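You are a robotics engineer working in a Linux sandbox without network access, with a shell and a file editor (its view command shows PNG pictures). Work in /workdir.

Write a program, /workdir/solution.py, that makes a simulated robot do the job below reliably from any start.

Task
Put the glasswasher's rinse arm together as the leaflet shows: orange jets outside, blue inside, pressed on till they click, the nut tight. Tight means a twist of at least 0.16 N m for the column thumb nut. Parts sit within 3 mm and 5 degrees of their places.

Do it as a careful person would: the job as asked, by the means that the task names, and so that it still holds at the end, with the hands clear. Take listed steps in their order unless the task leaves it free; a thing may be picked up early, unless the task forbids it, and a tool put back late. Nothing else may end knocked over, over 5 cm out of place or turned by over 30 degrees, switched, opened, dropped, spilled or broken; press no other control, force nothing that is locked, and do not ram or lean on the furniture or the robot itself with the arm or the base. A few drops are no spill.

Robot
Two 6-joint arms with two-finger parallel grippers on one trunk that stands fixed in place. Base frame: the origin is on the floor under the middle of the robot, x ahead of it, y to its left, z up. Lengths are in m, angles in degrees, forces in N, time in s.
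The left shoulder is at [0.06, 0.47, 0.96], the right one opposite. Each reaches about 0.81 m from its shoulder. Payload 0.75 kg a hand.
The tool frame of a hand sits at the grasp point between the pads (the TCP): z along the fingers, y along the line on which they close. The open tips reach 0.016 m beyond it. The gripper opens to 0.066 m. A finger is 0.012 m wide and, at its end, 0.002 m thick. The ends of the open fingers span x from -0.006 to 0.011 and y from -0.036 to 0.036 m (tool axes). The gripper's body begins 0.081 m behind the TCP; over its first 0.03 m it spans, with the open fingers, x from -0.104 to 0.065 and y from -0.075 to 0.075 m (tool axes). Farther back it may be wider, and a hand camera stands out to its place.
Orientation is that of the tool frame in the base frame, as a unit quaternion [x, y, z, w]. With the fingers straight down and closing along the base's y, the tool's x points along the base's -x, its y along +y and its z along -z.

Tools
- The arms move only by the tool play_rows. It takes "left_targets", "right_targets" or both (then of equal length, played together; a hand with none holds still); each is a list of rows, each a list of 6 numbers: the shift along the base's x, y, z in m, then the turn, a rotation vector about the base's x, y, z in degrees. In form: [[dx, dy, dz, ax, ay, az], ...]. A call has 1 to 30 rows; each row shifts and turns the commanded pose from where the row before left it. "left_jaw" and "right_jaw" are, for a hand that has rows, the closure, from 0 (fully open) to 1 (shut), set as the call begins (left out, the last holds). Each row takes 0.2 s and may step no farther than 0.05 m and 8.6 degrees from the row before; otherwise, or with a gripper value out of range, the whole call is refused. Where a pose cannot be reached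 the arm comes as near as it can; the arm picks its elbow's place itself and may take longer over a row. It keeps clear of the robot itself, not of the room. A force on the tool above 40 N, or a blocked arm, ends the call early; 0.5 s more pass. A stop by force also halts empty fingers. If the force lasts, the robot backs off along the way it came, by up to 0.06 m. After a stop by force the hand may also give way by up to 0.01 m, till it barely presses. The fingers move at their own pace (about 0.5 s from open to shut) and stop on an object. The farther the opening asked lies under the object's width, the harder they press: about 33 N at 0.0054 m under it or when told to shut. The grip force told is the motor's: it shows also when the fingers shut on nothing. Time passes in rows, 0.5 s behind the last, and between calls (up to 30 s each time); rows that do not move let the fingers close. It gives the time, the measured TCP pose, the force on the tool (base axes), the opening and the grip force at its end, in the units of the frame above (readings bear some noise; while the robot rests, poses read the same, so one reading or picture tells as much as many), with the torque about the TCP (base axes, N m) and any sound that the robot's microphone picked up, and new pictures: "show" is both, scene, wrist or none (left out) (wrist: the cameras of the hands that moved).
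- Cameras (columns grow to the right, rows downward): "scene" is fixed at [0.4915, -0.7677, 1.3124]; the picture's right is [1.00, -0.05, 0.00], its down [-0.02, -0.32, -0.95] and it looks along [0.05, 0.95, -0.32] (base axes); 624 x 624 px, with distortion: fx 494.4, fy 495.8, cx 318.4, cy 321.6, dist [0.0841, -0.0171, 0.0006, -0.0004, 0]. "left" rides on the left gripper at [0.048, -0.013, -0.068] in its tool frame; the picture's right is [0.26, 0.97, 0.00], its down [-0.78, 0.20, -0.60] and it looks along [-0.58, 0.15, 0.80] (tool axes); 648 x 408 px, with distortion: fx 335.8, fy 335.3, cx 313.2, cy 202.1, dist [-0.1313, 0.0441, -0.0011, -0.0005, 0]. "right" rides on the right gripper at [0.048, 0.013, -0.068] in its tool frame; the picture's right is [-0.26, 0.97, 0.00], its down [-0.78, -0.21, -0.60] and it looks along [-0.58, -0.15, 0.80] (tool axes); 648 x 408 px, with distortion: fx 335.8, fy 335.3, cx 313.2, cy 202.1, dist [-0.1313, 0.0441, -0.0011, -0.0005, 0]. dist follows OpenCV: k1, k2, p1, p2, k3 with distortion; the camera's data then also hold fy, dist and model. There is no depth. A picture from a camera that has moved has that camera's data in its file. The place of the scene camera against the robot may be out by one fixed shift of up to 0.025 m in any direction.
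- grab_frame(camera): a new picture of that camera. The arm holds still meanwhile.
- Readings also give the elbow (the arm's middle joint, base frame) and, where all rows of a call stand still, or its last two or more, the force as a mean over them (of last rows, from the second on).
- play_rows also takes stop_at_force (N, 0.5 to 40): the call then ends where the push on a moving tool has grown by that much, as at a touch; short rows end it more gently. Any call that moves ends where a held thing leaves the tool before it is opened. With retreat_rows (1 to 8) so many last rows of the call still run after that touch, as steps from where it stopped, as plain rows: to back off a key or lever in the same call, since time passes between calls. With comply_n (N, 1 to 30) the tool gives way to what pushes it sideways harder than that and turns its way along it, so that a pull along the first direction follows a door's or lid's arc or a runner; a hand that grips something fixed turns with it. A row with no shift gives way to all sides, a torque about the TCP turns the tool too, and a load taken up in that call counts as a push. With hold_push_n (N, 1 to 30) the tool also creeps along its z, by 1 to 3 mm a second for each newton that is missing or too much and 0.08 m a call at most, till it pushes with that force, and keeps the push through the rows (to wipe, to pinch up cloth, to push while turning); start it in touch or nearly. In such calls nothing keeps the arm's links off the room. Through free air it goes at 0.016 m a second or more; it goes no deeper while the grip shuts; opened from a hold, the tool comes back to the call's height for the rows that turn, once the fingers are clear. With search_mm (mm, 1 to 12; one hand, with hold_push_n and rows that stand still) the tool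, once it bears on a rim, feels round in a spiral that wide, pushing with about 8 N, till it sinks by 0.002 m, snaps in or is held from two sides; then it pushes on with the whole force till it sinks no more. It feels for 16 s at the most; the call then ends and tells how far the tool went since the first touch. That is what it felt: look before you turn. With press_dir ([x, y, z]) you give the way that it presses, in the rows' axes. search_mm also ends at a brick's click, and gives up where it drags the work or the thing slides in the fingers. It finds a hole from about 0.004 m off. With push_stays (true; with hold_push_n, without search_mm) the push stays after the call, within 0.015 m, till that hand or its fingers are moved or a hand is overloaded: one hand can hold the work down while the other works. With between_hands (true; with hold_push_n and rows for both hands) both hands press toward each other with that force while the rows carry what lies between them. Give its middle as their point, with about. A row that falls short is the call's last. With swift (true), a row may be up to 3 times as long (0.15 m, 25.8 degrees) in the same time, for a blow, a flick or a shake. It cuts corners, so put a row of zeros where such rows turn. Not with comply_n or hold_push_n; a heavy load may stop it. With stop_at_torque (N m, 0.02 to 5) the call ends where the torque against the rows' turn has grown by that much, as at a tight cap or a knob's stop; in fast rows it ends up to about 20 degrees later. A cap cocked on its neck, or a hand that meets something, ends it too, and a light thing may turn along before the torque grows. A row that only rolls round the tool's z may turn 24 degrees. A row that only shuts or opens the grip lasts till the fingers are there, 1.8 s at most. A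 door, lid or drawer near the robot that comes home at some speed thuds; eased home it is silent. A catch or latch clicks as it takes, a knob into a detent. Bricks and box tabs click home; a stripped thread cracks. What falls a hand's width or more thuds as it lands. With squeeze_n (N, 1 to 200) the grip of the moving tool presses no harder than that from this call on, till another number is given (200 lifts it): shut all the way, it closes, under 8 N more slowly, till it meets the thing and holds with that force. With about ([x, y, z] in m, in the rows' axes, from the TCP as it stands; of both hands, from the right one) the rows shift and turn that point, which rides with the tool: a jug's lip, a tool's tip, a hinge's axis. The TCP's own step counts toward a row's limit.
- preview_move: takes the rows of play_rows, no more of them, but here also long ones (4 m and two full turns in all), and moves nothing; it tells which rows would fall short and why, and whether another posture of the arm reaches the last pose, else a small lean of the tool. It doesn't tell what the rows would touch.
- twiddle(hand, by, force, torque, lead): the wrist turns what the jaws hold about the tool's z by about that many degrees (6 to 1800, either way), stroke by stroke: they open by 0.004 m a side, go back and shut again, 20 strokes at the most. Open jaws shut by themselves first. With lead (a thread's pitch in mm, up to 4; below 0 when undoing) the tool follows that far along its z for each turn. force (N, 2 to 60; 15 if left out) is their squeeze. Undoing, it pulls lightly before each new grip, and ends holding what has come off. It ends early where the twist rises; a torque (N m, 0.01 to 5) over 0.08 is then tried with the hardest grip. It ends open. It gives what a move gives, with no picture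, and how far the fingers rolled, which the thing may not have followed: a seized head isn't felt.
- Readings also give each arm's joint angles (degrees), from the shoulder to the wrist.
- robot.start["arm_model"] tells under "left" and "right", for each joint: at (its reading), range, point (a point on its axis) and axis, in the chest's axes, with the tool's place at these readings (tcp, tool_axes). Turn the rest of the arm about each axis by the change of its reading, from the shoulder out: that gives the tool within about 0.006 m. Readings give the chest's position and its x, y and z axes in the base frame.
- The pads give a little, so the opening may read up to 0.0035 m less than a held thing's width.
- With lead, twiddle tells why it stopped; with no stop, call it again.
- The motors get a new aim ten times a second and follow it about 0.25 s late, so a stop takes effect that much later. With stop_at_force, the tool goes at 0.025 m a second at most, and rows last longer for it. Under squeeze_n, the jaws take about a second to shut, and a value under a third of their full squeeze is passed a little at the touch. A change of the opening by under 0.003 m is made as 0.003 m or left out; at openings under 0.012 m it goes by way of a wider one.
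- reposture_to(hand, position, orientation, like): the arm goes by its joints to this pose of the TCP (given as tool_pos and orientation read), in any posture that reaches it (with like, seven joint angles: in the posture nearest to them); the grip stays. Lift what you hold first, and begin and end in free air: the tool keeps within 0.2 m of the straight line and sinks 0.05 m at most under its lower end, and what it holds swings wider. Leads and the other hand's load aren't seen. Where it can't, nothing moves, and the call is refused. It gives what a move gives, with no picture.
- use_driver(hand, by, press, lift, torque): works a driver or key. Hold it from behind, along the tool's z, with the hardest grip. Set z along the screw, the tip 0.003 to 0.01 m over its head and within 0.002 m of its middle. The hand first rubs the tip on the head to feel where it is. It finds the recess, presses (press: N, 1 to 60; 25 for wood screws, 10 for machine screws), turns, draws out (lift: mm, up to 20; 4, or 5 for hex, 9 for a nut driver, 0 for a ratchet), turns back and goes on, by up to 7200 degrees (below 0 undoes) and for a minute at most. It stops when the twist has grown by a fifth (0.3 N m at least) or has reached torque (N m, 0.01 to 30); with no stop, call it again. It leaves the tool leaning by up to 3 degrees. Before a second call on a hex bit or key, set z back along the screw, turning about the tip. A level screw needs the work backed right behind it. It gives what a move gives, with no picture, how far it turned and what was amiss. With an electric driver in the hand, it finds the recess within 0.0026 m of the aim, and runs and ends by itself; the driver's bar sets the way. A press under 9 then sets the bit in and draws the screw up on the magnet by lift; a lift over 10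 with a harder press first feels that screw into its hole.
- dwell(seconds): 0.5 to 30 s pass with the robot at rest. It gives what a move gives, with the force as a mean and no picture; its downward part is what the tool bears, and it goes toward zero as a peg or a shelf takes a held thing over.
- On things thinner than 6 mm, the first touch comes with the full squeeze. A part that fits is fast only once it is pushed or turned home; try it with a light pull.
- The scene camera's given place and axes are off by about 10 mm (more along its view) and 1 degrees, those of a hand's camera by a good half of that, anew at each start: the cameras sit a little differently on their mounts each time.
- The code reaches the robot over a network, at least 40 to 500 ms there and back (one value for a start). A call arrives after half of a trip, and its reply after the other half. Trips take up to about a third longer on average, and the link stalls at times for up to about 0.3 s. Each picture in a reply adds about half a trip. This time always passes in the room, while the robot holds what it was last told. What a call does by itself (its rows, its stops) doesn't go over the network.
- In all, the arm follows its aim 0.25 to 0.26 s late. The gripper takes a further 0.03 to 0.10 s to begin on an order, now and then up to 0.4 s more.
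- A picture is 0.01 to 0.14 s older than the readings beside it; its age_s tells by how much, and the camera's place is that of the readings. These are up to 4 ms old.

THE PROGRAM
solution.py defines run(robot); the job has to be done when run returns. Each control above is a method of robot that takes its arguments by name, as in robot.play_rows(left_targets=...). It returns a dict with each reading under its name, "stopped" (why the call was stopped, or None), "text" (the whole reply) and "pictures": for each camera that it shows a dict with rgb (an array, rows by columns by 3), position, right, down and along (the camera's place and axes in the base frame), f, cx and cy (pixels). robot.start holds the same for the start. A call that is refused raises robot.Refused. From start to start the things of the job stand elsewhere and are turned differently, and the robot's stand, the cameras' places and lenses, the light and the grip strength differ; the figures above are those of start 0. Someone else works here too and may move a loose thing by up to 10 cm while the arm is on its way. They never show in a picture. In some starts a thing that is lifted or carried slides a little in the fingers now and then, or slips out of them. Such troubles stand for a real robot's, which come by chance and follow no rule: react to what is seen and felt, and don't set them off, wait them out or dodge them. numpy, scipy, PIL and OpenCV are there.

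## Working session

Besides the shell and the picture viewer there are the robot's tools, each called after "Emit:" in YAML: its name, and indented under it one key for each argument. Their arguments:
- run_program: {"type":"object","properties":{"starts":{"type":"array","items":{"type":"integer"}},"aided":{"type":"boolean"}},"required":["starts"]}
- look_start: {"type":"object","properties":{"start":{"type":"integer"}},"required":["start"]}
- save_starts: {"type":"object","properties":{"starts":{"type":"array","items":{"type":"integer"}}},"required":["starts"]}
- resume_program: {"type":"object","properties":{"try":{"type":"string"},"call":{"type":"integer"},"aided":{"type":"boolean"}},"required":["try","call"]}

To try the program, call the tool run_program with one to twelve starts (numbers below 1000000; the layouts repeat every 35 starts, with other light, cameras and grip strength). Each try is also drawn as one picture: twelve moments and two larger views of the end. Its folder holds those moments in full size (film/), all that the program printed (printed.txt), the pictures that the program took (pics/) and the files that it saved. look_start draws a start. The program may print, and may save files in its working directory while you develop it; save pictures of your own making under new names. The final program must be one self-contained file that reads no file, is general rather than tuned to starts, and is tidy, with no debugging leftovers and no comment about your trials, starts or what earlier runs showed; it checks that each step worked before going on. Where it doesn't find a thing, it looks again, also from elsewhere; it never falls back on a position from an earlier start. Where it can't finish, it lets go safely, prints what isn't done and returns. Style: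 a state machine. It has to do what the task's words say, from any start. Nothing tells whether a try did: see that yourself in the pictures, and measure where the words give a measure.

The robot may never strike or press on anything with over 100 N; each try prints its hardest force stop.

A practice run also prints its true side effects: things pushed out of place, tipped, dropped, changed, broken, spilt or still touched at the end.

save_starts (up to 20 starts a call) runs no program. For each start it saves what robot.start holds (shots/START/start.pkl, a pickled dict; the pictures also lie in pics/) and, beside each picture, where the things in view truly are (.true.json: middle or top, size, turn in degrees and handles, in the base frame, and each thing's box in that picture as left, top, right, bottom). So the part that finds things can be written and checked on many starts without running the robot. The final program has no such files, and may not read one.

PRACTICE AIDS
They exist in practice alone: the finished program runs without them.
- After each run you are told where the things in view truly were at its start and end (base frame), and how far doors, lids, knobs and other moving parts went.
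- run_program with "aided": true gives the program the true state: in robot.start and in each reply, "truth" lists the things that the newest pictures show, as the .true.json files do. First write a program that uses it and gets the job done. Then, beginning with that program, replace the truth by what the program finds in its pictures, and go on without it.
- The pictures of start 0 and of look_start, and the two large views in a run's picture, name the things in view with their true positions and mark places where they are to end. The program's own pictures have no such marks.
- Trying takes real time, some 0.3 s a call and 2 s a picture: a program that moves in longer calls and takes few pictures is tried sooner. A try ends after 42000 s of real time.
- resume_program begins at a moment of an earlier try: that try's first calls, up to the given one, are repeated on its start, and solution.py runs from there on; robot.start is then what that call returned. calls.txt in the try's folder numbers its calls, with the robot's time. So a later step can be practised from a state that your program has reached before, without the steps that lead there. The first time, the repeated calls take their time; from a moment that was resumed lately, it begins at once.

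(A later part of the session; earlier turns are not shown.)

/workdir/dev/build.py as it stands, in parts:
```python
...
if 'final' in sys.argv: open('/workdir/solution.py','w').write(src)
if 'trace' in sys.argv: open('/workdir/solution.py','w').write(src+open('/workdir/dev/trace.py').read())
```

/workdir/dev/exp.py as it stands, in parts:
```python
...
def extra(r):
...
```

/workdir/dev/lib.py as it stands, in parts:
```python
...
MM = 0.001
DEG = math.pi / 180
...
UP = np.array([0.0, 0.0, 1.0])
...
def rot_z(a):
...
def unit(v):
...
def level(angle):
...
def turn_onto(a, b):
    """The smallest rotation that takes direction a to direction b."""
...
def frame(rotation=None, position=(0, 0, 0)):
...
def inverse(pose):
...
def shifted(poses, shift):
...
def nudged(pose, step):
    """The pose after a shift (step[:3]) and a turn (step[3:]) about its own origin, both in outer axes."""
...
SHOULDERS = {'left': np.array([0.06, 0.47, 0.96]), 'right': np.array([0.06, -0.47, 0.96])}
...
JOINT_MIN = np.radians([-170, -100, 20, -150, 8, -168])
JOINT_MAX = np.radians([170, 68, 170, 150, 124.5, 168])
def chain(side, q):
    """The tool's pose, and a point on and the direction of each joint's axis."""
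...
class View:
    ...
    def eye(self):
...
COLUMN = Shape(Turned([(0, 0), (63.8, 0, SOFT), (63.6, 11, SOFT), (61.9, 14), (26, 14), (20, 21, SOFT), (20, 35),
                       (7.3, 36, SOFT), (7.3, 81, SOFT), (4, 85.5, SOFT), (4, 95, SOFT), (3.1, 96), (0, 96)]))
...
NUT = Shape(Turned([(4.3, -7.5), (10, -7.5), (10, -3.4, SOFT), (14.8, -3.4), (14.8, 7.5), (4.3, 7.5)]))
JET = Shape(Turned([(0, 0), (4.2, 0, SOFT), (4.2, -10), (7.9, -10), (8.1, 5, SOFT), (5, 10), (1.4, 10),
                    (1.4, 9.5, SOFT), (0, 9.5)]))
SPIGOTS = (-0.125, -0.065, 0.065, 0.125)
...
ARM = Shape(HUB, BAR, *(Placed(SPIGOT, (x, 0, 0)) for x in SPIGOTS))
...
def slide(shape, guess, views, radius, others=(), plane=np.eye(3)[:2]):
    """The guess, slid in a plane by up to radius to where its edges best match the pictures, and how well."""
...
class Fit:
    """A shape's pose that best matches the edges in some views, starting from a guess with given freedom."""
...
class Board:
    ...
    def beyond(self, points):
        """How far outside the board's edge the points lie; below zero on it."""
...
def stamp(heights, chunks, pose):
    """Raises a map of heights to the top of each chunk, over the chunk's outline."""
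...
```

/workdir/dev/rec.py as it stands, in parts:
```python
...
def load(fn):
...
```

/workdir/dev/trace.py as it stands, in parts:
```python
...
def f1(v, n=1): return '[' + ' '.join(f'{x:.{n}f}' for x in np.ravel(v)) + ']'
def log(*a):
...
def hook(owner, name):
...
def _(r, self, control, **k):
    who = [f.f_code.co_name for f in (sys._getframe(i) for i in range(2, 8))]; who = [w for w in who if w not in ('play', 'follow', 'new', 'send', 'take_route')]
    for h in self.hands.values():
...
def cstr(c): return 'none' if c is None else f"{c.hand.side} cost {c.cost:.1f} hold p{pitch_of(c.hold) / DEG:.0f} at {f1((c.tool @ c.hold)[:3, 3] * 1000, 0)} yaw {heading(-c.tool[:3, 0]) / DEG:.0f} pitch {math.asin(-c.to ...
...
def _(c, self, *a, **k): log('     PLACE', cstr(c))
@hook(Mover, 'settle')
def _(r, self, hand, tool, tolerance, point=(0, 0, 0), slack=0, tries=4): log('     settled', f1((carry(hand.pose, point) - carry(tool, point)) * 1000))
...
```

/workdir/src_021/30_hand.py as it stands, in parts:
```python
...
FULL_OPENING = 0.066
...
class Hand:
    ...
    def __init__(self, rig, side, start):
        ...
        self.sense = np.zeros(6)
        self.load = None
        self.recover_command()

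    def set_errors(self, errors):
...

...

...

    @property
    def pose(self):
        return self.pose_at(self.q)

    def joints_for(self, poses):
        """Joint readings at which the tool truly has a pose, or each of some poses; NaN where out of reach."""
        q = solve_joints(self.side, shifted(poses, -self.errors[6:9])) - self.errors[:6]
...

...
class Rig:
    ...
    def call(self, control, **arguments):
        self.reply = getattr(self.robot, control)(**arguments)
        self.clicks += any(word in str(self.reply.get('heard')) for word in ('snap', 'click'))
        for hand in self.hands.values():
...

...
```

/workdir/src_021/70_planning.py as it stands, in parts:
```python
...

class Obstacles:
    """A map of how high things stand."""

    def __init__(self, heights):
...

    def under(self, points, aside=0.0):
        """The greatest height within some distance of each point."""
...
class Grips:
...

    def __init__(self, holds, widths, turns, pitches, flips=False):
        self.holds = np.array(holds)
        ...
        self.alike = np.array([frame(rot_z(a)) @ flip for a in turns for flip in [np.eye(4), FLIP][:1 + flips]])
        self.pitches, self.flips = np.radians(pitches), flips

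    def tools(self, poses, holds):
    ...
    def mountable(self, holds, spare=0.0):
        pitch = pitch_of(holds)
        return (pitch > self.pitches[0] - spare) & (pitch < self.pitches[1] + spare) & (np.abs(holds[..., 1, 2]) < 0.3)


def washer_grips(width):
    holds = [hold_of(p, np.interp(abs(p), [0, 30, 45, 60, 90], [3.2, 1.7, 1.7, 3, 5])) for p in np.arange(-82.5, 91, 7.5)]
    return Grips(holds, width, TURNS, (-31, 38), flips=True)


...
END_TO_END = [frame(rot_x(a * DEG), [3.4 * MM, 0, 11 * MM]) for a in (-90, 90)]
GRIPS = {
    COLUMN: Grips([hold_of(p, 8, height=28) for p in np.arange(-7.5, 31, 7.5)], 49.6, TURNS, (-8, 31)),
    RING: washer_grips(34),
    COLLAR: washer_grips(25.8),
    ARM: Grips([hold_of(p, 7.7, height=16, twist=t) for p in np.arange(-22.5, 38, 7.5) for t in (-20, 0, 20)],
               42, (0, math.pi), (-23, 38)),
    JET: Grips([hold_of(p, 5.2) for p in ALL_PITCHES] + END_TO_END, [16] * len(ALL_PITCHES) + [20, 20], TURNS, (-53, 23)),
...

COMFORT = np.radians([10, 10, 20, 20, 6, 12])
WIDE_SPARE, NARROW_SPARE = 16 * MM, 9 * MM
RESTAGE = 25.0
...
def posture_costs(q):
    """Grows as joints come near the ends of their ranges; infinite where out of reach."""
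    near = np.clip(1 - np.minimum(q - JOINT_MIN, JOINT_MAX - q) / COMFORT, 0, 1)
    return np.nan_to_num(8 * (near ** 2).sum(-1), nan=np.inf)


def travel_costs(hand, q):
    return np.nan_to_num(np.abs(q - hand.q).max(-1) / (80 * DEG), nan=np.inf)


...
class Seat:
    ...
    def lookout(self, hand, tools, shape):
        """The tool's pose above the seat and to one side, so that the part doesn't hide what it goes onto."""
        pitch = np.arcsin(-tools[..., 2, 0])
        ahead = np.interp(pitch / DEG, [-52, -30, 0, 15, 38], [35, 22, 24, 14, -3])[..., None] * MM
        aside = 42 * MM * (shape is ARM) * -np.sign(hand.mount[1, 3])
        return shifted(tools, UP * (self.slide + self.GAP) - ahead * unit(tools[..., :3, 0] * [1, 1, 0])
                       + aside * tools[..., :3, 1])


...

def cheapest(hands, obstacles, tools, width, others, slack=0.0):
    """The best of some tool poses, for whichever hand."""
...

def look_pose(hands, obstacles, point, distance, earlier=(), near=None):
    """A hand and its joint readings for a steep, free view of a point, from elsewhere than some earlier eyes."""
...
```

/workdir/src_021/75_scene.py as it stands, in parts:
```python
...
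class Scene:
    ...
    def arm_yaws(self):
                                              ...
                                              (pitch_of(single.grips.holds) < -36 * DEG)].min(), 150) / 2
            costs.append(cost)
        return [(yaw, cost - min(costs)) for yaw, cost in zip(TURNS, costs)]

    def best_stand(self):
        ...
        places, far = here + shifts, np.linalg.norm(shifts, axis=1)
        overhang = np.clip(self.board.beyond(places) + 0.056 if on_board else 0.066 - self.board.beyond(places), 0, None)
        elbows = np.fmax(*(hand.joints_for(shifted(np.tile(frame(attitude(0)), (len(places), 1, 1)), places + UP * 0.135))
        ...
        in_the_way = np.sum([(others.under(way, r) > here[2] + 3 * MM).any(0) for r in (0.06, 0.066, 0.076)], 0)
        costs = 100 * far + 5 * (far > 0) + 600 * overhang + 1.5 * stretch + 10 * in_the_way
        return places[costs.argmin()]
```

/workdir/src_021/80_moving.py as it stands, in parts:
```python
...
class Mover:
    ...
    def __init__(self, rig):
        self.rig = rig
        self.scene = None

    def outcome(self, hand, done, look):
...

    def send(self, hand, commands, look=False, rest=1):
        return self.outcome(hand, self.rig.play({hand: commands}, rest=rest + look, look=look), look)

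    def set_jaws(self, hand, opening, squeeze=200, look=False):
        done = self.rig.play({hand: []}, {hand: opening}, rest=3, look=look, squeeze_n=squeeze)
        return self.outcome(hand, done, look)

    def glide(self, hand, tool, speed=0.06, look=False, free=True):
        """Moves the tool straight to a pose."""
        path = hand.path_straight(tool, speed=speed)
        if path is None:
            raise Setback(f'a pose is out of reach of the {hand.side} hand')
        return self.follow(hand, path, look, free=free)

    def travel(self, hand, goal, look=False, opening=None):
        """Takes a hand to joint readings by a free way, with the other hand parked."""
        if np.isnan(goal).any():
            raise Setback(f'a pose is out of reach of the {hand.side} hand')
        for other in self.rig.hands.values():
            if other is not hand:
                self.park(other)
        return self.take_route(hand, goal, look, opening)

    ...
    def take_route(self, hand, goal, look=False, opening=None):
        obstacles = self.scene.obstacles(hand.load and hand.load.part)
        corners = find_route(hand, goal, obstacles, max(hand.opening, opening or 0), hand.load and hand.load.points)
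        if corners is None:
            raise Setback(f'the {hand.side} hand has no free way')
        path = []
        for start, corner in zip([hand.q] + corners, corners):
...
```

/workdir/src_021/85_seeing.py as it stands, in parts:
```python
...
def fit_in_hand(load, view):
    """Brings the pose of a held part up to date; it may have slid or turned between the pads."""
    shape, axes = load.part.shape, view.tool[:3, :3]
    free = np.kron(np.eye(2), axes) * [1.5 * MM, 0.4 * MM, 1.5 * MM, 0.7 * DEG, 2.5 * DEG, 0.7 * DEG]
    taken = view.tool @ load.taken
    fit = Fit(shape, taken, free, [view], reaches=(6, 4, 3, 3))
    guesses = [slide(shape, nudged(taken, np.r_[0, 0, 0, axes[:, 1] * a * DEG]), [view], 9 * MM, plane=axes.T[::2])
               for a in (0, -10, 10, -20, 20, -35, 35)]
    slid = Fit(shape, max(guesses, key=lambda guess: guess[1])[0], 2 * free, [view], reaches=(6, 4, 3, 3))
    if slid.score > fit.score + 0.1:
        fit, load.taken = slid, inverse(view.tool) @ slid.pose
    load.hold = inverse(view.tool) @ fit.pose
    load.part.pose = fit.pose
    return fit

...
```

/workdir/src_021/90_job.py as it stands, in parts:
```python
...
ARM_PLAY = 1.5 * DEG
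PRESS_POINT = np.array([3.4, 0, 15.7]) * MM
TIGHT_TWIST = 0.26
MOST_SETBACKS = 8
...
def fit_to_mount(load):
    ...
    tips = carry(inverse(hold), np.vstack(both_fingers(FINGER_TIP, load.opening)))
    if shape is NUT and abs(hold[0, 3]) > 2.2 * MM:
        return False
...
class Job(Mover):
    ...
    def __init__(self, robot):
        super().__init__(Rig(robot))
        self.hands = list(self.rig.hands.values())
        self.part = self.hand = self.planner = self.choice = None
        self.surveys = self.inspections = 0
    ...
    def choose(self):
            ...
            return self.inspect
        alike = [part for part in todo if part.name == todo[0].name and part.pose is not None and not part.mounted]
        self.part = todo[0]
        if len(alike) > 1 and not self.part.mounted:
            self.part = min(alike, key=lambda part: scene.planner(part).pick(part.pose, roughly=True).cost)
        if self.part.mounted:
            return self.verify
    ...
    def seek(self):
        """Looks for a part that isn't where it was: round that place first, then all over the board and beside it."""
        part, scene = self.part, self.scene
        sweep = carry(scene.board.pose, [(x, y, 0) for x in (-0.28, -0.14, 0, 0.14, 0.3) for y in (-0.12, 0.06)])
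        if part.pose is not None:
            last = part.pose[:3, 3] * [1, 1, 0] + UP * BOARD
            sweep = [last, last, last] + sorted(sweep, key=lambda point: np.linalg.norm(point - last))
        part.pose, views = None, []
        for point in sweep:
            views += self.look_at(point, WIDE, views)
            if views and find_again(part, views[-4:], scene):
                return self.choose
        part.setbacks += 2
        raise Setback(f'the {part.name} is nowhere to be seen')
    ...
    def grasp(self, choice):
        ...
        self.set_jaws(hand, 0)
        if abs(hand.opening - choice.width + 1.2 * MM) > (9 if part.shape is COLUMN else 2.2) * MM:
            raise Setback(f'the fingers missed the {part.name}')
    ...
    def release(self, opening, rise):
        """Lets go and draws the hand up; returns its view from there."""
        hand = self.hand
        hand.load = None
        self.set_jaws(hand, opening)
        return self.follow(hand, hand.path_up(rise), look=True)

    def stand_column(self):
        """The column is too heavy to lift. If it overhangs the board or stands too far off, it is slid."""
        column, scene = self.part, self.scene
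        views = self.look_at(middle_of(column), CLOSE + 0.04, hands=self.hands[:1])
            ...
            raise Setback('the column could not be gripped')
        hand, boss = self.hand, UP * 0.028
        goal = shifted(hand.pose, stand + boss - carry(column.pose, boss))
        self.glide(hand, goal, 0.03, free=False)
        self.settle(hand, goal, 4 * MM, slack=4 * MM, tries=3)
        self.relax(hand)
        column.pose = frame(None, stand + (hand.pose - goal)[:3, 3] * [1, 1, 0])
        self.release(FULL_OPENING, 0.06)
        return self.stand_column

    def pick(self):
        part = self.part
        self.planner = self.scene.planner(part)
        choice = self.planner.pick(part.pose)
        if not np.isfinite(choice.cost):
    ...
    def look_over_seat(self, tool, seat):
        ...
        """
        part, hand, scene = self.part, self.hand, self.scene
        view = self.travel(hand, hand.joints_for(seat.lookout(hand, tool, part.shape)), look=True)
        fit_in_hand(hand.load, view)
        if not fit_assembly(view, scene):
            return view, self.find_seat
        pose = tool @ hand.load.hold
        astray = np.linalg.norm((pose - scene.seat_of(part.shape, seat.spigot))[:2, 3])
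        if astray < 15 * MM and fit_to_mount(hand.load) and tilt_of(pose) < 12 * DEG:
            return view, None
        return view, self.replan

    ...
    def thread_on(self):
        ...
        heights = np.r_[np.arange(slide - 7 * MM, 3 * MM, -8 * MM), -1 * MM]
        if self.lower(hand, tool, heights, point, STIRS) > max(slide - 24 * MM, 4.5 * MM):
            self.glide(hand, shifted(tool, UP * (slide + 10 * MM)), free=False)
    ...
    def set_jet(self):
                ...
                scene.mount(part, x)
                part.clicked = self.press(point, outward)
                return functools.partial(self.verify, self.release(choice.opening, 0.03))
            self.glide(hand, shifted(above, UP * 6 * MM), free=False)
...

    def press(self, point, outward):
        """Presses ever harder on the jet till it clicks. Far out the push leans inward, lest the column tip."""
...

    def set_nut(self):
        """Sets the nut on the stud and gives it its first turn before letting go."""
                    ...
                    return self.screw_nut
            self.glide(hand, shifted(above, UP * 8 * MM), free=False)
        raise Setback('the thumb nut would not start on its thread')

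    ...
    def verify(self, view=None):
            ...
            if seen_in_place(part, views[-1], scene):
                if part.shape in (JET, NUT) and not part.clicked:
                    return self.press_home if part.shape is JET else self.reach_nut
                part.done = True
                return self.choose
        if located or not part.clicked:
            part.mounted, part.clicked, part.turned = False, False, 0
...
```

```bash
cd /workdir && python - <<'E'
import re
def sub(f,a,b,n=1):
    s=open(f).read(); assert s.count(a)>=1,(f,a); assert n==0 or s.count(a)==n,(f,a,s.count(a)); open(f,'w').write(s.replace(a,b))
P='src/70_planning.py'
# hand as an obstacle
sub(P,'''class Obstacles:
    """A map of how high things stand."""
''','''def arm_chunks(side, q):
    """Convex sets of points that cover a hand and its forearm, with room to spare."""
    tool, joints, _ = chain(side, q)
    box = np.array(list(itertools.product((-1, 1), repeat=3)))
    body, tips, fingers = (carry(tool, points) for points, _ in HAND_POINTS)
    forearm = np.linspace(joints[4], joints[2], 5)
    groups = [(np.vstack([tips, fingers]), 0.02), (body, 0.02)] + [(pair, 0.06) for pair in zip(forearm, forearm[1:])]
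    return [(np.array(points)[:, None] + spare * box).reshape(-1, 3) for points, spare in groups]


class Obstacles:
    """A map of how high things stand."""
''')
sub(P,'''    def under(self, points, aside=0.0):''','''    def with_arm(self, side, q):
        """The same map with an arm in it."""
        heights = self.heights.copy()
        stamp(heights, arm_chunks(side, q), frame())
        return Obstacles(heights)

    def under(self, points, aside=0.0):''')
# grips
sub(P,'''    def __init__(self, holds, widths, turns, pitches, flips=False):''','''    def __init__(self, holds, widths, turns, pitches, flips=False, twist=90):''')
sub(P,'''        self.pitches, self.flips = np.radians(pitches), flips
''','''        self.pitches, self.flips, self.twist = np.radians(pitches), flips, twist * DEG
''')
sub(P,'''        pitch = pitch_of(holds)
        return (pitch > self.pitches[0] - spare) & (pitch < self.pitches[1] + spare) & (np.abs(holds[..., 1, 2]) < 0.3)


def washer_grips(width):
    holds = [hold_of(p, np.interp(abs(p), [0, 30, 45, 60, 90], [3.2, 1.7, 1.7, 3, 5])) for p in np.arange(-82.5, 91, 7.5)]
    return Grips(holds, width, TURNS, (-31, 38), flips=True)
''','''        pitch, twist = pitch_of(holds), np.arcsin(np.clip(np.abs(holds[..., 1, 0]), 0, 1))
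        upright = (pitch > self.pitches[0] - spare) & (pitch < self.pitches[1] + spare)
        return upright & (np.abs(holds[..., 1, 2]) < 0.3) & (twist <= self.twist + spare)


def shallow_hold(pitch, **where):
    """A hold on something flat, which keeps the fingertips above what it lies on."""
    return hold_of(pitch, np.interp(abs(pitch), [0, 30, 45, 60, 90], [3.2, 1.7, 1.7, 3, 5]), **where)


def washer_grips(width):
    return Grips([shallow_hold(p) for p in np.arange(-82.5, 91, 7.5)], width, TURNS, (-31, 38), flips=True)
''')
sub(P,'''GRIPS = {
    COLUMN: Grips([hold_of(p, 8, height=28) for p in np.arange(-7.5, 31, 7.5)], 49.6, TURNS, (-8, 31)),''','''ASTRIDE_BAR = [hold_of(p, 7.7, height=16, twist=t) for p in np.arange(-22.5, 38, 7.5) for t in (-20, 0, 20)]
ABOVE_BAR = [shallow_hold(p, height=22.6, twist=t) for p in range(-45, 46, 15) for t in range(45, 136, 15)]
GRIPS = {
    COLUMN: Grips([hold_of(p, 8, height=52) for p in np.arange(-30, 38, 7.5)], 14.6, TURNS, (-31, 38)),''')
sub(P,'''    ARM: Grips([hold_of(p, 7.7, height=16, twist=t) for p in np.arange(-22.5, 38, 7.5) for t in (-20, 0, 20)],
               42, (0, math.pi), (-23, 38)),''','''    ARM: Grips(ASTRIDE_BAR + ABOVE_BAR, 42, (0, math.pi), (-23, 38), twist=25),''')
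sub(P,'''COMFORT = np.radians([10, 10, 20, 20, 6, 12])
''','''JOINT_SPARE, COMFORT = np.radians([[3, 3, 9, 3, 1.5, 3], [10, 10, 22, 20, 7, 12]])
''')
sub(P,'''    """Grows as joints come near the ends of their ranges; infinite where out of reach."""
    near = np.clip(1 - np.minimum(q - JOINT_MIN, JOINT_MAX - q) / COMFORT, 0, 1)
    return np.nan_to_num(8 * (near ** 2).sum(-1), nan=np.inf)


def travel_costs(hand, q):
    return np.nan_to_num(np.abs(q - hand.q).max(-1) / (80 * DEG), nan=np.inf)
''','''    """Grows as joints come near the ends of their ranges; infinite where no room is left for corrections."""
    room = np.minimum(q - JOINT_MIN, JOINT_MAX - q)
    return np.where((room > JOINT_SPARE).all(-1), 10 * (np.clip(1 - room / COMFORT, 0, 1) ** 2).sum(-1), np.inf)


def travel_costs(hand, q):
    """Grows with the way to go, and near the postures in which something has just gone wrong."""
    costs = np.abs(q - hand.q).max(-1) / (80 * DEG)
    costs += sum(7 * np.exp(-(np.abs(q - other).max(-1) / (25 * DEG)) ** 2) for other in hand.shunned)
    return np.nan_to_num(costs, nan=np.inf, posinf=np.inf)
''')
sub(P,'''        pitch = np.arcsin(-tools[..., 2, 0])
        ahead = np.interp(pitch / DEG, [-52, -30, 0, 15, 38], [35, 22, 24, 14, -3])[..., None] * MM
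        aside = 42 * MM * (shape is ARM) * -np.sign(hand.mount[1, 3])
        return shifted(tools, UP * (self.slide + self.GAP) - ahead * unit(tools[..., :3, 0] * [1, 1, 0])
                       + aside * tools[..., :3, 1])
''','''        pitch = np.arcsin(-tools[..., 2, 0, None]) / DEG
        ahead, aside = np.interp(pitch, [-52, -30, 0, 15, 38], [35, 22, 24, 14, -3]), 0
        if shape is ARM:
            ahead, aside = -10 - 1.37 * pitch, -55 * np.sign(hand.mount[1, 3])
        offset = aside * tools[..., :3, 1] - ahead * unit(tools[..., :3, 0] * [1, 1, 0])
        return shifted(tools, UP * (self.slide + self.GAP) + offset * MM)
''')
s=open(P).read()
a=s.index('def cheapest('); b=s.index('def look_pose(')
s=s[:a]+'''def cheapest(hand, obstacles, shape, pose, holds, others, extra=lambda tools: 0):
    """The best grasp, out of some holds, of a part that stays on its stand."""
    grips = GRIPS[shape]
    tools, width = grips.tools(pose[None], holds)[0], grips.widths[0]
    costs, openings = grasp_costs(hand, obstacles, tools, width, others, Seat.SLACK)
    costs += travel_costs(hand, hand.joints_for(tools)) + extra(tools)
    best = np.unravel_index(costs.argmin(), costs.shape)
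    return Choice(costs[best], hand, tools[best], openings[best], holds[best[0]], width, None)


def plan_slide(hands, obstacles, pose, shift):
    """The grasp by which the column is best slid over the board: with one finger behind its shaft."""
    choices = [cheapest(hand, obstacles, COLUMN, pose, GRIPS[COLUMN].holds,
                        lambda tools: [hover_over(tools), shifted(tools, shift), shifted(tools, shift + 0.06 * UP)],
                        lambda tools: 8 * (1 - (tools[..., :3, 1] @ unit(shift)) ** 2)) for hand in hands]
    return min(choices, key=lambda choice: choice.cost)


def plan_pair(hands, obstacles, poses):
    """Grasps of two mounted jets, one for each hand and in the order of the poses, that keep out of each other's way."""
    holds = np.array([hold_of(pitch, 5.2) for pitch in np.arange(-60, 38, 7.5)])
    reaches = [[np.linalg.norm(pose[:3, 3] - SHOULDERS[hand.side]) for hand in hands] for pose in poses]
    hands = hands if np.trace(reaches) < np.trace(reaches[::-1]) else hands[::-1]
    choices = {}
    for k in sorted((0, 1), key=lambda k: -np.linalg.norm(poses[k][:3, 3] - SHOULDERS[hands[k].side])):
        choice = cheapest(hands[k], obstacles, JET, poses[k], holds, lambda tools: [hover_over(tools)])
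        if not np.isfinite(choice.cost):
            return None
        obstacles = obstacles.with_arm(choice.hand.side, choice.hand.joints_for(choice.tool))
        choices[k] = choice
    return choices


'''+s[b:]
open(P,'w').write(s)
sub(P,'''    """Grasps of two mounted jets, one for each hand and in the order of the poses, that keep out of each other's way."""''',
'''    """Grasps of two mounted jets at once, by the index of their poses, the one at the longer reach first; or None."""''')

sub('src/30_hand.py','''        self.load = None
        self.recover_command()''','''        self.load = None
        self.shunned = []
        self.recover_command()''')
sub('src/30_hand.py','''        self.clicks += any(word in str(self.reply.get('heard')) for word in ('snap', 'click'))''',
'''        self.clicks += sum(str(self.reply.get('heard')).count(word) for word in ('snap', 'click'))''')

S='src/75_scene.py'
sub(S,'''            costs.append(cost)
''','''            pair = plan_pair(self.hands, self.obstacles(self.arm), [self.seat_of(JET, x, yaw) for x in SPIGOTS[::3]])
            costs.append(cost + (sum(choice.cost for choice in pair.values()) if pair else 60))
''')
sub(S,'600 * overhang + 1.5 * stretch + 10 * in_the_way','900 * overhang + 1.5 * stretch + 5 * in_the_way')
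sub(S,'self.board.beyond(places) + 0.056','self.board.beyond(places) + 0.06')

M='src/80_moving.py'
sub(M,'''        """Takes a hand to joint readings by a free way, with the other hand parked."""
        if np.isnan(goal).any():
            raise Setback(f'a pose is out of reach of the {hand.side} hand')
        for other in self.rig.hands.values():
            if other is not hand:
                self.park(other)
''','''        """Takes a hand to joint readings by a free way. The other hand is parked, unless it holds a mounted part."""
        if np.isnan(goal).any():
            raise Setback(f'a pose is out of reach of the {hand.side} hand')
        for other in self.hands:
            if other is not hand and not other.tied:
                self.park(other)
''')
sub(M,'''        self.rig = rig
        self.scene = None
''','''        self.rig, self.hands = rig, list(rig.hands.values())
        self.scene = None
''')
sub(M,'''        obstacles = self.scene.obstacles(hand.load and hand.load.part)
''','''        obstacles = self.scene.obstacles(hand.load and hand.load.part)
        for other in self.hands:
            if other.tied:
                obstacles = obstacles.with_arm(other.side, other.q)
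''')
sub('src/30_hand.py','''    def joints_for(self, poses):''','''    @property
    def tied(self):
        """Whether the hand holds a part that sits on its seat."""
        return bool(self.load and self.load.part.mounted)

    def joints_for(self, poses):''')
sub(M,'''    def glide(self, hand, tool, speed=0.06, look=False, free=True):
        """Moves the tool straight to a pose."""
        path = hand.path_straight(tool, speed=speed)
        if path is None:
            raise Setback(f'a pose is out of reach of the {hand.side} hand')
        return self.follow(hand, path, look, free=free)
''','''    def straight(self, hand, tool, speed):
        path = hand.path_straight(tool, speed=speed)
        if path is None:
            raise Setback(f'a pose is out of reach of the {hand.side} hand')
        return path

    def glide(self, hand, tool, speed=0.06, look=False, free=True):
        """Moves the tool straight to a pose."""
        return self.follow(hand, self.straight(hand, tool, speed), look, free=free)

    def drag(self, hand, tool, force):
        """Moves the tool straight to a pose against a resistance that takes this force."""
        commands = hand.commands_along(self.straight(hand, tool, 0.025))
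        shares = np.minimum(1, np.arange(1, len(commands) + 1) / 3)[:, None]
        self.send(hand, list(commands + shares * self.pushing(hand, force)), rest=2)
''')

V='src/85_seeing.py'
sub(V,'''    """Brings the pose of a held part up to date; it may have slid or turned between the pads."""
    shape, axes = load.part.shape, view.tool[:3, :3]
    free = np.kron(np.eye(2), axes) * [1.5 * MM, 0.4 * MM, 1.5 * MM, 0.7 * DEG, 2.5 * DEG, 0.7 * DEG]
    taken = view.tool @ load.taken
    fit = Fit(shape, taken, free, [view], reaches=(6, 4, 3, 3))
    guesses = [slide(shape, nudged(taken, np.r_[0, 0, 0, axes[:, 1] * a * DEG]), [view], 9 * MM, plane=axes.T[::2])
               for a in (0, -10, 10, -20, 20, -35, 35)]
    slid = Fit(shape, max(guesses, key=lambda guess: guess[1])[0], 2 * free, [view], reaches=(6, 4, 3, 3))
''','''    """Brings the pose of a held part up to date; it may have slid or turned between the pads."""
    shape, axes, taken = load.part.shape, view.tool[:3, :3], view.tool @ load.taken
    free = np.kron(np.eye(2), axes) * [1.5 * MM, 0.4 * MM, 1.5 * MM, 0.7 * DEG, 2.5 * DEG, 0.7 * DEG]
    pitches, twists = (0, -10, 10, -20, 20, -35, 35), (0,)
    if shape is ARM:
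        free = np.c_[free, np.r_[0, 0, 0, taken[:3, 2] * 2 * DEG]]
        pitches, twists = (0, -4, 4, -8, 8, -14, 14, -22, 22), (0, -4, 4, -9, 9)
    fit = Fit(shape, taken, free, [view], reaches=(6, 4, 3, 3))
    turned = [nudged(taken @ frame(rot_z(twist * DEG)), np.r_[0, 0, 0, axes[:, 1] * pitch * DEG])
              for pitch in pitches for twist in twists]
    guesses = [slide(shape, guess, [view], 11 * MM, plane=axes.T[::2]) for guess in turned]
    slid = Fit(shape, max(guesses, key=lambda guess: guess[1])[0], 2 * free, [view], reaches=(6, 4, 3, 3))
''')

J='src/90_job.py'
sub(J,'''PRESS_POINT = np.array([3.4, 0, 15.7]) * MM
''','')
sub(J,'''        self.hands = list(self.rig.hands.values())
''','')
sub(J,'''        alike = [part for part in todo if part.name == todo[0].name and part.pose is not None and not part.mounted]
        self.part = todo[0]
        if len(alike) > 1 and not self.part.mounted:
            self.part = min(alike, key=lambda part: scene.planner(part).pick(part.pose, roughly=True).cost)
''','''        loose = [part for part in todo if part.name == todo[0].name and not part.mounted]
        found = [part for part in loose if part.pose is not None]
        self.part = (found + loose + todo)[0]
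        if len(found) > 1:
            self.part = min(found, key=lambda part: scene.planner(part).pick(part.pose, roughly=True).cost)
''')
sub(J,'''> (9 if part.shape is COLUMN else 2.2) * MM:''','''> 2.2 * MM:''')
sub(J,'''        hand, boss = self.hand, UP * 0.028
        goal = shifted(hand.pose, stand + boss - carry(column.pose, boss))
        self.glide(hand, goal, 0.03, free=False)
        self.settle(hand, goal, 4 * MM, slack=4 * MM, tries=3)
        self.relax(hand)
        column.pose = frame(None, stand + (hand.pose - goal)[:3, 3] * [1, 1, 0])
        self.release(FULL_OPENING, 0.06)
''','''        hand = self.hand
        upright = frame(turn_onto(column.pose[:3, 2], UP) @ column.pose[:3, :3], stand)
        goal = upright @ inverse(column.pose) @ hand.pose
        self.drag(hand, goal, 9 * unit(shift) + 4 * UP)
        self.relax(hand)
        column.pose = frame(None, stand + (hand.pose - goal)[:3, 3] * [1, 1, 0])
        self.release(choice.opening + 0.01, 0.06)
''')
sub(J,'''max(slide - 24 * MM, 4.5 * MM)''','''max(slide - 19 * MM, 4.5 * MM)''')
sub(J,'''                part.clicked = self.press(point, outward)
''','''                self.press([hand])
''')
s=open(J).read()
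a=s.index('    def press(self, point, outward):'); b=s.index('    def set_nut(self):')
s=s[:a]+'''    def press(self, hands):
        """Presses ever harder on the jets in these hands, till they have clicked or the column begins to tip."""
        loose, clicks = [hand.load.part for hand in hands if not hand.load.part.clicked], self.rig.clicks
        starts = {hand: hand.q + hand.middle + hand.sense * LAG_HALF_BAND for hand in hands}
        lopsided = abs(sum(hand.load.part.spigot for hand in hands)) > 0.1
        heights = []
        try:
            for force in range(9, 34, 3):
                self.send_both({hand: [start + self.pushing(hand, -force * UP, hand.load.hold[:3, 3])]
                                for hand, start in starts.items()}, rest=2)
                heights.append([(hand.pose @ hand.load.hold)[2, 3] for hand in hands])
                sunk = np.subtract(heights[0], heights[-1]).max()
                if self.rig.clicks - clicks >= len(loose) or sunk > (2 if lopsided else 7) * MM or \\
                        max(np.linalg.norm(hand.force) for hand in hands) > 34:
                    break
            self.send_both({hand: [start] for hand, start in starts.items()})
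            self.send_both({hand: [hand.q + hand.middle] for hand in hands})
        finally:
            for jet in loose[:self.rig.clicks - clicks]:
                jet.clicked = True

    def press_home(self):
        """Takes the two jets of one colour, one in each hand, and presses on both at once, which keeps the column level."""
        scene, loose = self.scene, self.part
        jets = [part for part in scene.parts if part.name == loose.name]
        choices = plan_pair(self.hands, scene.obstacles(*jets), [jet.pose for jet in jets])
        if choices is None:
            raise Setback(f'the hands cannot take both {loose.name}s')
        for index, choice in choices.items():
            self.part = jets[index]
            self.part.done = False
            if not self.grasp(choice):
                raise Setback(f'the {loose.name} is not where it was')
        self.press(self.hands)
        for choice in choices.values():
            self.hand = choice.hand
            self.release(choice.opening, 0.03)
        scene.restack()
        if not all(jet.clicked for jet in jets):
            raise Setback(f'the {loose.name} has not clicked')
        return self.choose

'''+s[b:]
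open(J,'w').write(s)
sub(M,'''    def send(self, hand, commands, look=False, rest=1):
        return self.outcome(hand, self.rig.play({hand: commands}, rest=rest + look, look=look), look)
''','''    def send(self, hand, commands, look=False, rest=1):
        return self.outcome(hand, self.rig.play({hand: commands}, rest=rest + look, look=look), look)

    def send_both(self, commands, rest=1):
        done = self.rig.play(commands, rest=rest)
        for hand in commands:
            self.outcome(hand, done, False)
''')
sub(J,'''            self.glide(hand, shifted(above, UP * 8 * MM), free=False)
        raise Setback('the thumb nut would''','''            self.follow(hand, hand.path_up(above[2, 3] + 8 * MM - hand.pose[2, 3]), free=False)
        raise Setback('the thumb nut would''')
sub(J,'''                if part.shape in (JET, NUT) and not part.clicked:
                    return self.press_home if part.shape is JET else self.reach_nut
                part.done = True
                return self.choose
''','''                if part.shape is NUT and not part.clicked:
                    return self.reach_nut
                if part.shape is JET and not part.clicked:
                    both = all(other.mounted for other in scene.parts if other.name == part.name)
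                    return self.press_home if both else self.choose
                part.done = True
                for hand in self.hands:
                    hand.shunned.clear()
                return self.choose
''')
sub(J,'''        part, hand, scene = self.part, self.hand, self.scene
        part.setbacks += 1
        holder = next((hand for hand in self.hands if hand.load), None)
        if holder and (part.mounted or holder.opening < holder.load.opening - 4 * MM):
            self.lose_load(holder)
            holder = None
        if hand is not None:
            self.draw_off(hand)
        if holder:
''','''        part, scene = self.part, self.scene
        part.setbacks += 1
        for hand in self.hands:
            if hand is self.hand or hand.tied:
                hand.shunned.append(hand.q)
                if hand.tied or (hand.load and hand.opening < hand.load.opening - 4 * MM):
                    self.lose_load(hand)
                self.draw_off(hand)
        holder = next((hand for hand in self.hands if hand.load), None)
        if holder:
''')
sub(J,'''        part = self.part
        if not part.mounted:
            part.pose = hand.pose @ hand.load.hold''','''        part = hand.load.part
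        if not part.mounted:
            part.pose = hand.pose @ hand.load.hold''')
T='dev/trace.py'
sub(T,"('play', 'follow', 'new', 'send', 'take_route')","('play', 'follow', 'new', 'send', 'send_both', 'take_route')")
sub(T,'''@hook(Mover, 'settle')''','''@hook(G, 'plan_pair')
def _(r, *a):
    if sys._getframe(2).f_code.co_name == 'press_home': log('     PAIR', r and [cstr(c) for c in r.values()])
@hook(G, 'plan_slide')
def _(r, hands, obstacles, pose, shift): log('     SLIDE', f1(shift * 1000, 0), cstr(r))
@hook(Mover, 'drag')
def _(r, self, hand, tool, force): log('     dragged', f1((hand.pose - tool)[:3, 3] * 1000))
@hook(Mover, 'settle')''')
E
cat dev/tplan.py dev/ds.py; ls data
```

```text
from ds import *
def scene_of(st):
    d=pickle.load(open(f'/workdir/data/s{st}.pkl','rb')); f=open(d['run']+'/log.pkl','rb'); r=R(); r.start=pickle.load(f)[2]; rig=Rig(r); H=list(rig.hands.values())
    for h,e in zip(H,d['errors']): h.set_errors(e)
    b,found=pickle.load(open(f'/workdir/data/found{st}.pk','rb')); sc=Scene(H,Board(b)); sc.lay_ground(np.load(f'/workdir/data/clut{st}.npy').astype(np.float32))
    order=[0,2,1,4,5,6,7,3,8]
    for p,k in zip(sc.parts,order): p.pose=found[k][2]
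    for h in H: h.q=h.joints_for(P([0.3,0.47*(1 if h.side=='left' else -1),1.157],0,0))
    return sc,H
def desc(c): return f"{c.hand.side[0].upper()}{pitch_of(c.hold)/DEG:.0f}{'e' if abs(c.hold[1,2])>.5 else ''}{'n' if c.opening-c.width<0.012 else ''}"
def simulate(st):
    sc,H=scene_of(st); o=[]; t0=time.time(); col=sc.column
    to=sc.best_stand(); d=np.linalg.norm((to-col.pose[:3,3])[:2]); o.append(f"drag {d*1000:.0f} in{-sc.board.beyond(to)*1000:.0f}"); col.pose=frame(None,to); nre=0; bad=0
    for part in sc.parts[1:]:
        if part.shape not in (ARM,): part.pose=frame(lying(tilt_of(part.pose),heading(part.pose[:3,2])),part.pose[:3,3])
        s=part.name.split()[0 if part.shape is JET else -1][:4]+':'
        pl=sc.planner(part)
        for k in range(5):
            c=pl.pick(part.pose)
            if not np.isfinite(c.cost): s+='!!NOPICK'; bad+=1; break
            s+=desc(c)+(f'({c.cost:.0f})' if k==0 else ''); h=c.hand; q0=h.q
            g=h.joints_for(hover_over(c.tool))
            if find_route(h,g,sc.obstacles(),c.opening) is None: s+='!!noroute'
            h.q=g; hold=inverse(c.tool)@part.pose
            if pl.grips.flips and hold[2,2]>0: hold=hold@FLIP
            p=pl.place(h,hold,c.width,bool(pl.grips.mountable(hold,0.02)))
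            if p is None or not np.isfinite(p.cost): s+='!!NOPLACE'; bad+=1; break
            g=h.joints_for(p.seat.lookout(h,p.tool,part.shape) if p.seat else hover_over(p.tool))
            if find_route(h,g,pl.obstacles,c.width,carry(hold,part.shape.skin[::9])) is None: s+='!!noroute2'
            part.pose=p.tool@hold; h.q=g
            if p.seat:
                part.mounted=True; part.spigot=p.seat.spigot
                if part.shape is ARM: s+=f'@{heading(part.pose[:3,0])/DEG%180:.0f}'
                break
            s+=f'>[{part.pose[0,3]*100:.0f},{part.pose[1,3]*100:.0f}]'; nre+=1
        if not part.mounted:
            seat=sc.seats(part)[0] if part.shape is not ARM else Seat(sc.on_column(ARM),0); part.pose=seat.pose; part.mounted=True; part.spigot=seat.spigot
        o.append(s)
    print(st,f'{time.time()-t0:.0f}s re{nre}',' '.join(o),flush=True)
if __name__=='__main__':
    for st in map(int,sys.argv[1:]) if sys.argv[1:] else [s for s in starts() if s not in (38,73,108,143,178,46)]: simulate(st)
"""datasets: calibrated surveys"""
from ov import *
class R: pass
def raw(run,n=8):
    L=load(f'{run}/log.pkl'); r=R(); r.start=L[0][2]; rig=Rig(r); H=list(rig.hands.values()); V=[]
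    for name,kw,rep,dt in L[1:]:
        if len(V)>=2*n: break
        if rep.get('pictures') and len(rep['pictures'])>=2:
            for h in H: h.read(rep); v=View(h,rep['pictures'][h.side]); v.truth=rep.get('truth'); V.append(v)
    return rig,H,V,L
def survey(s):
    d=pickle.load(open(f'/workdir/data/s{s}.pkl','rb')); rig,H,V,L=raw(d['run'])
    for h,e in zip(H,d['errors']): h.set_errors(e)
    for v in V: v.locate()
    return rig,H,V,L
def starts(): return sorted(int(f.split('/s')[-1][:-4]) for f in glob.glob('/workdir/data/s*.pkl'))
def truth_of(V):
    T={}
    for v in V:
        for t in v.truth or []:
            J=T.setdefault(t['name'],[])
            if 'centre' in t: J[:]=[j for j in J if np.linalg.norm(np.subtract(j['centre'],t['centre']))>0.012]+[t]
    return T
if __name__=='__main__':
    for run in sys.argv[1:]:
        s=int(run.split('start')[-1])
        if os.path.exists(f'/workdir/data/s{s}.pkl'): continue
        try:
            if load(f'{run}/log.pkl')[0][2]['clock']>0: continue
            rig,H,V,L=raw(run)
            if len(V)<16: continue
            t=time.time(); o=calibrate(H,V); print(run,o,round(time.time()-t,1),flush=True)
            pickle.dump(dict(run=os.path.abspath(run),errors=[h.errors for h in H]),open(f'/workdir/data/s{s}.pkl','wb'))
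        except Exception as e: print(run,'ERR',e)
clut10.npy
clut108.npy
clut11.npy
clut13.npy
clut14.npy
clut143.npy
clut15.npy
clut16.npy
clut178.npy
clut18.npy
clut2.npy
clut20.npy
clut21.npy
clut22.npy
clut23.npy
clut24.npy
clut25.npy
clut27.npy
clut28.npy
clut3.npy
clut30.npy
clut31.npy
clut32.npy
clut33.npy
clut35.npy
clut38.npy
clut4.npy
clut46.npy
clut47.npy
clut5.npy
clut52.npy
clut54.npy
clut6.npy
clut61.npy
clut64.npy
clut69.npy
clut7.npy
clut71.npy
clut73.npy
clut8.npy
clut9.npy
found10.pk
found108.pk
found11.pk
found13.pk
found14.pk
found143.pk
found15.pk
found16.pk
found178.pk
found18.pk
found2.pk
found20.pk
found21.pk
found22.pk
found23.pk
found24.pk
found25.pk
found27.pk
found28.pk
found3.pk
found30.pk
found31.pk
found32.pk
found33.pk
found35.pk
found38.pk
found4.pk
found46.pk
found47.pk
found5.pk
found52.pk
found54.pk
found6.pk
found61.pk
found64.pk
found69.pk
found7.pk
found71.pk
found73.pk
found8.pk
found9.pk
jets10.png
jets108.png
jets11.png
jets13.png
jets14.png
jets143.png
jets15.png
jets16.png
jets178.png
jets18.png
jets2.png
jets20.png
jets21.png
jets22.png
jets23.png
jets24.png
jets25.png
jets27.png
jets28.png
jets3.png
jets30.png
jets31.png
jets32.png
jets33.png
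jets35.png
jets38.png
jets4.png
jets46.png
jets47.png
jets5.png
jets52.png
jets54.png
jets6.png
jets61.png
jets64.png
jets69.png
jets7.png
jets71.png
jets73.png
jets8.png
jets9.png
s10.pkl
s108.pkl
s11.pkl
s13.pkl
s14.pkl
s143.pkl
s15.pkl
s16.pkl
s178.pkl
s18.pkl
s2.pkl
s20.pkl
s21.pkl
s22.pkl
s23.pkl
s24.pkl
s25.pkl
s27.pkl
s28.pkl
s3.pkl
s30.pkl
s31.pkl
s32.pkl
s33.pkl
s35.pkl
s38.pkl
s4.pkl
s46.pkl
s47.pkl
s5.pkl
s52.pkl
s54.pkl
s6.pkl
s61.pkl
s64.pkl
s69.pkl
s7.pkl
s71.pkl
s73.pkl
s8.pkl
s9.pkl
```

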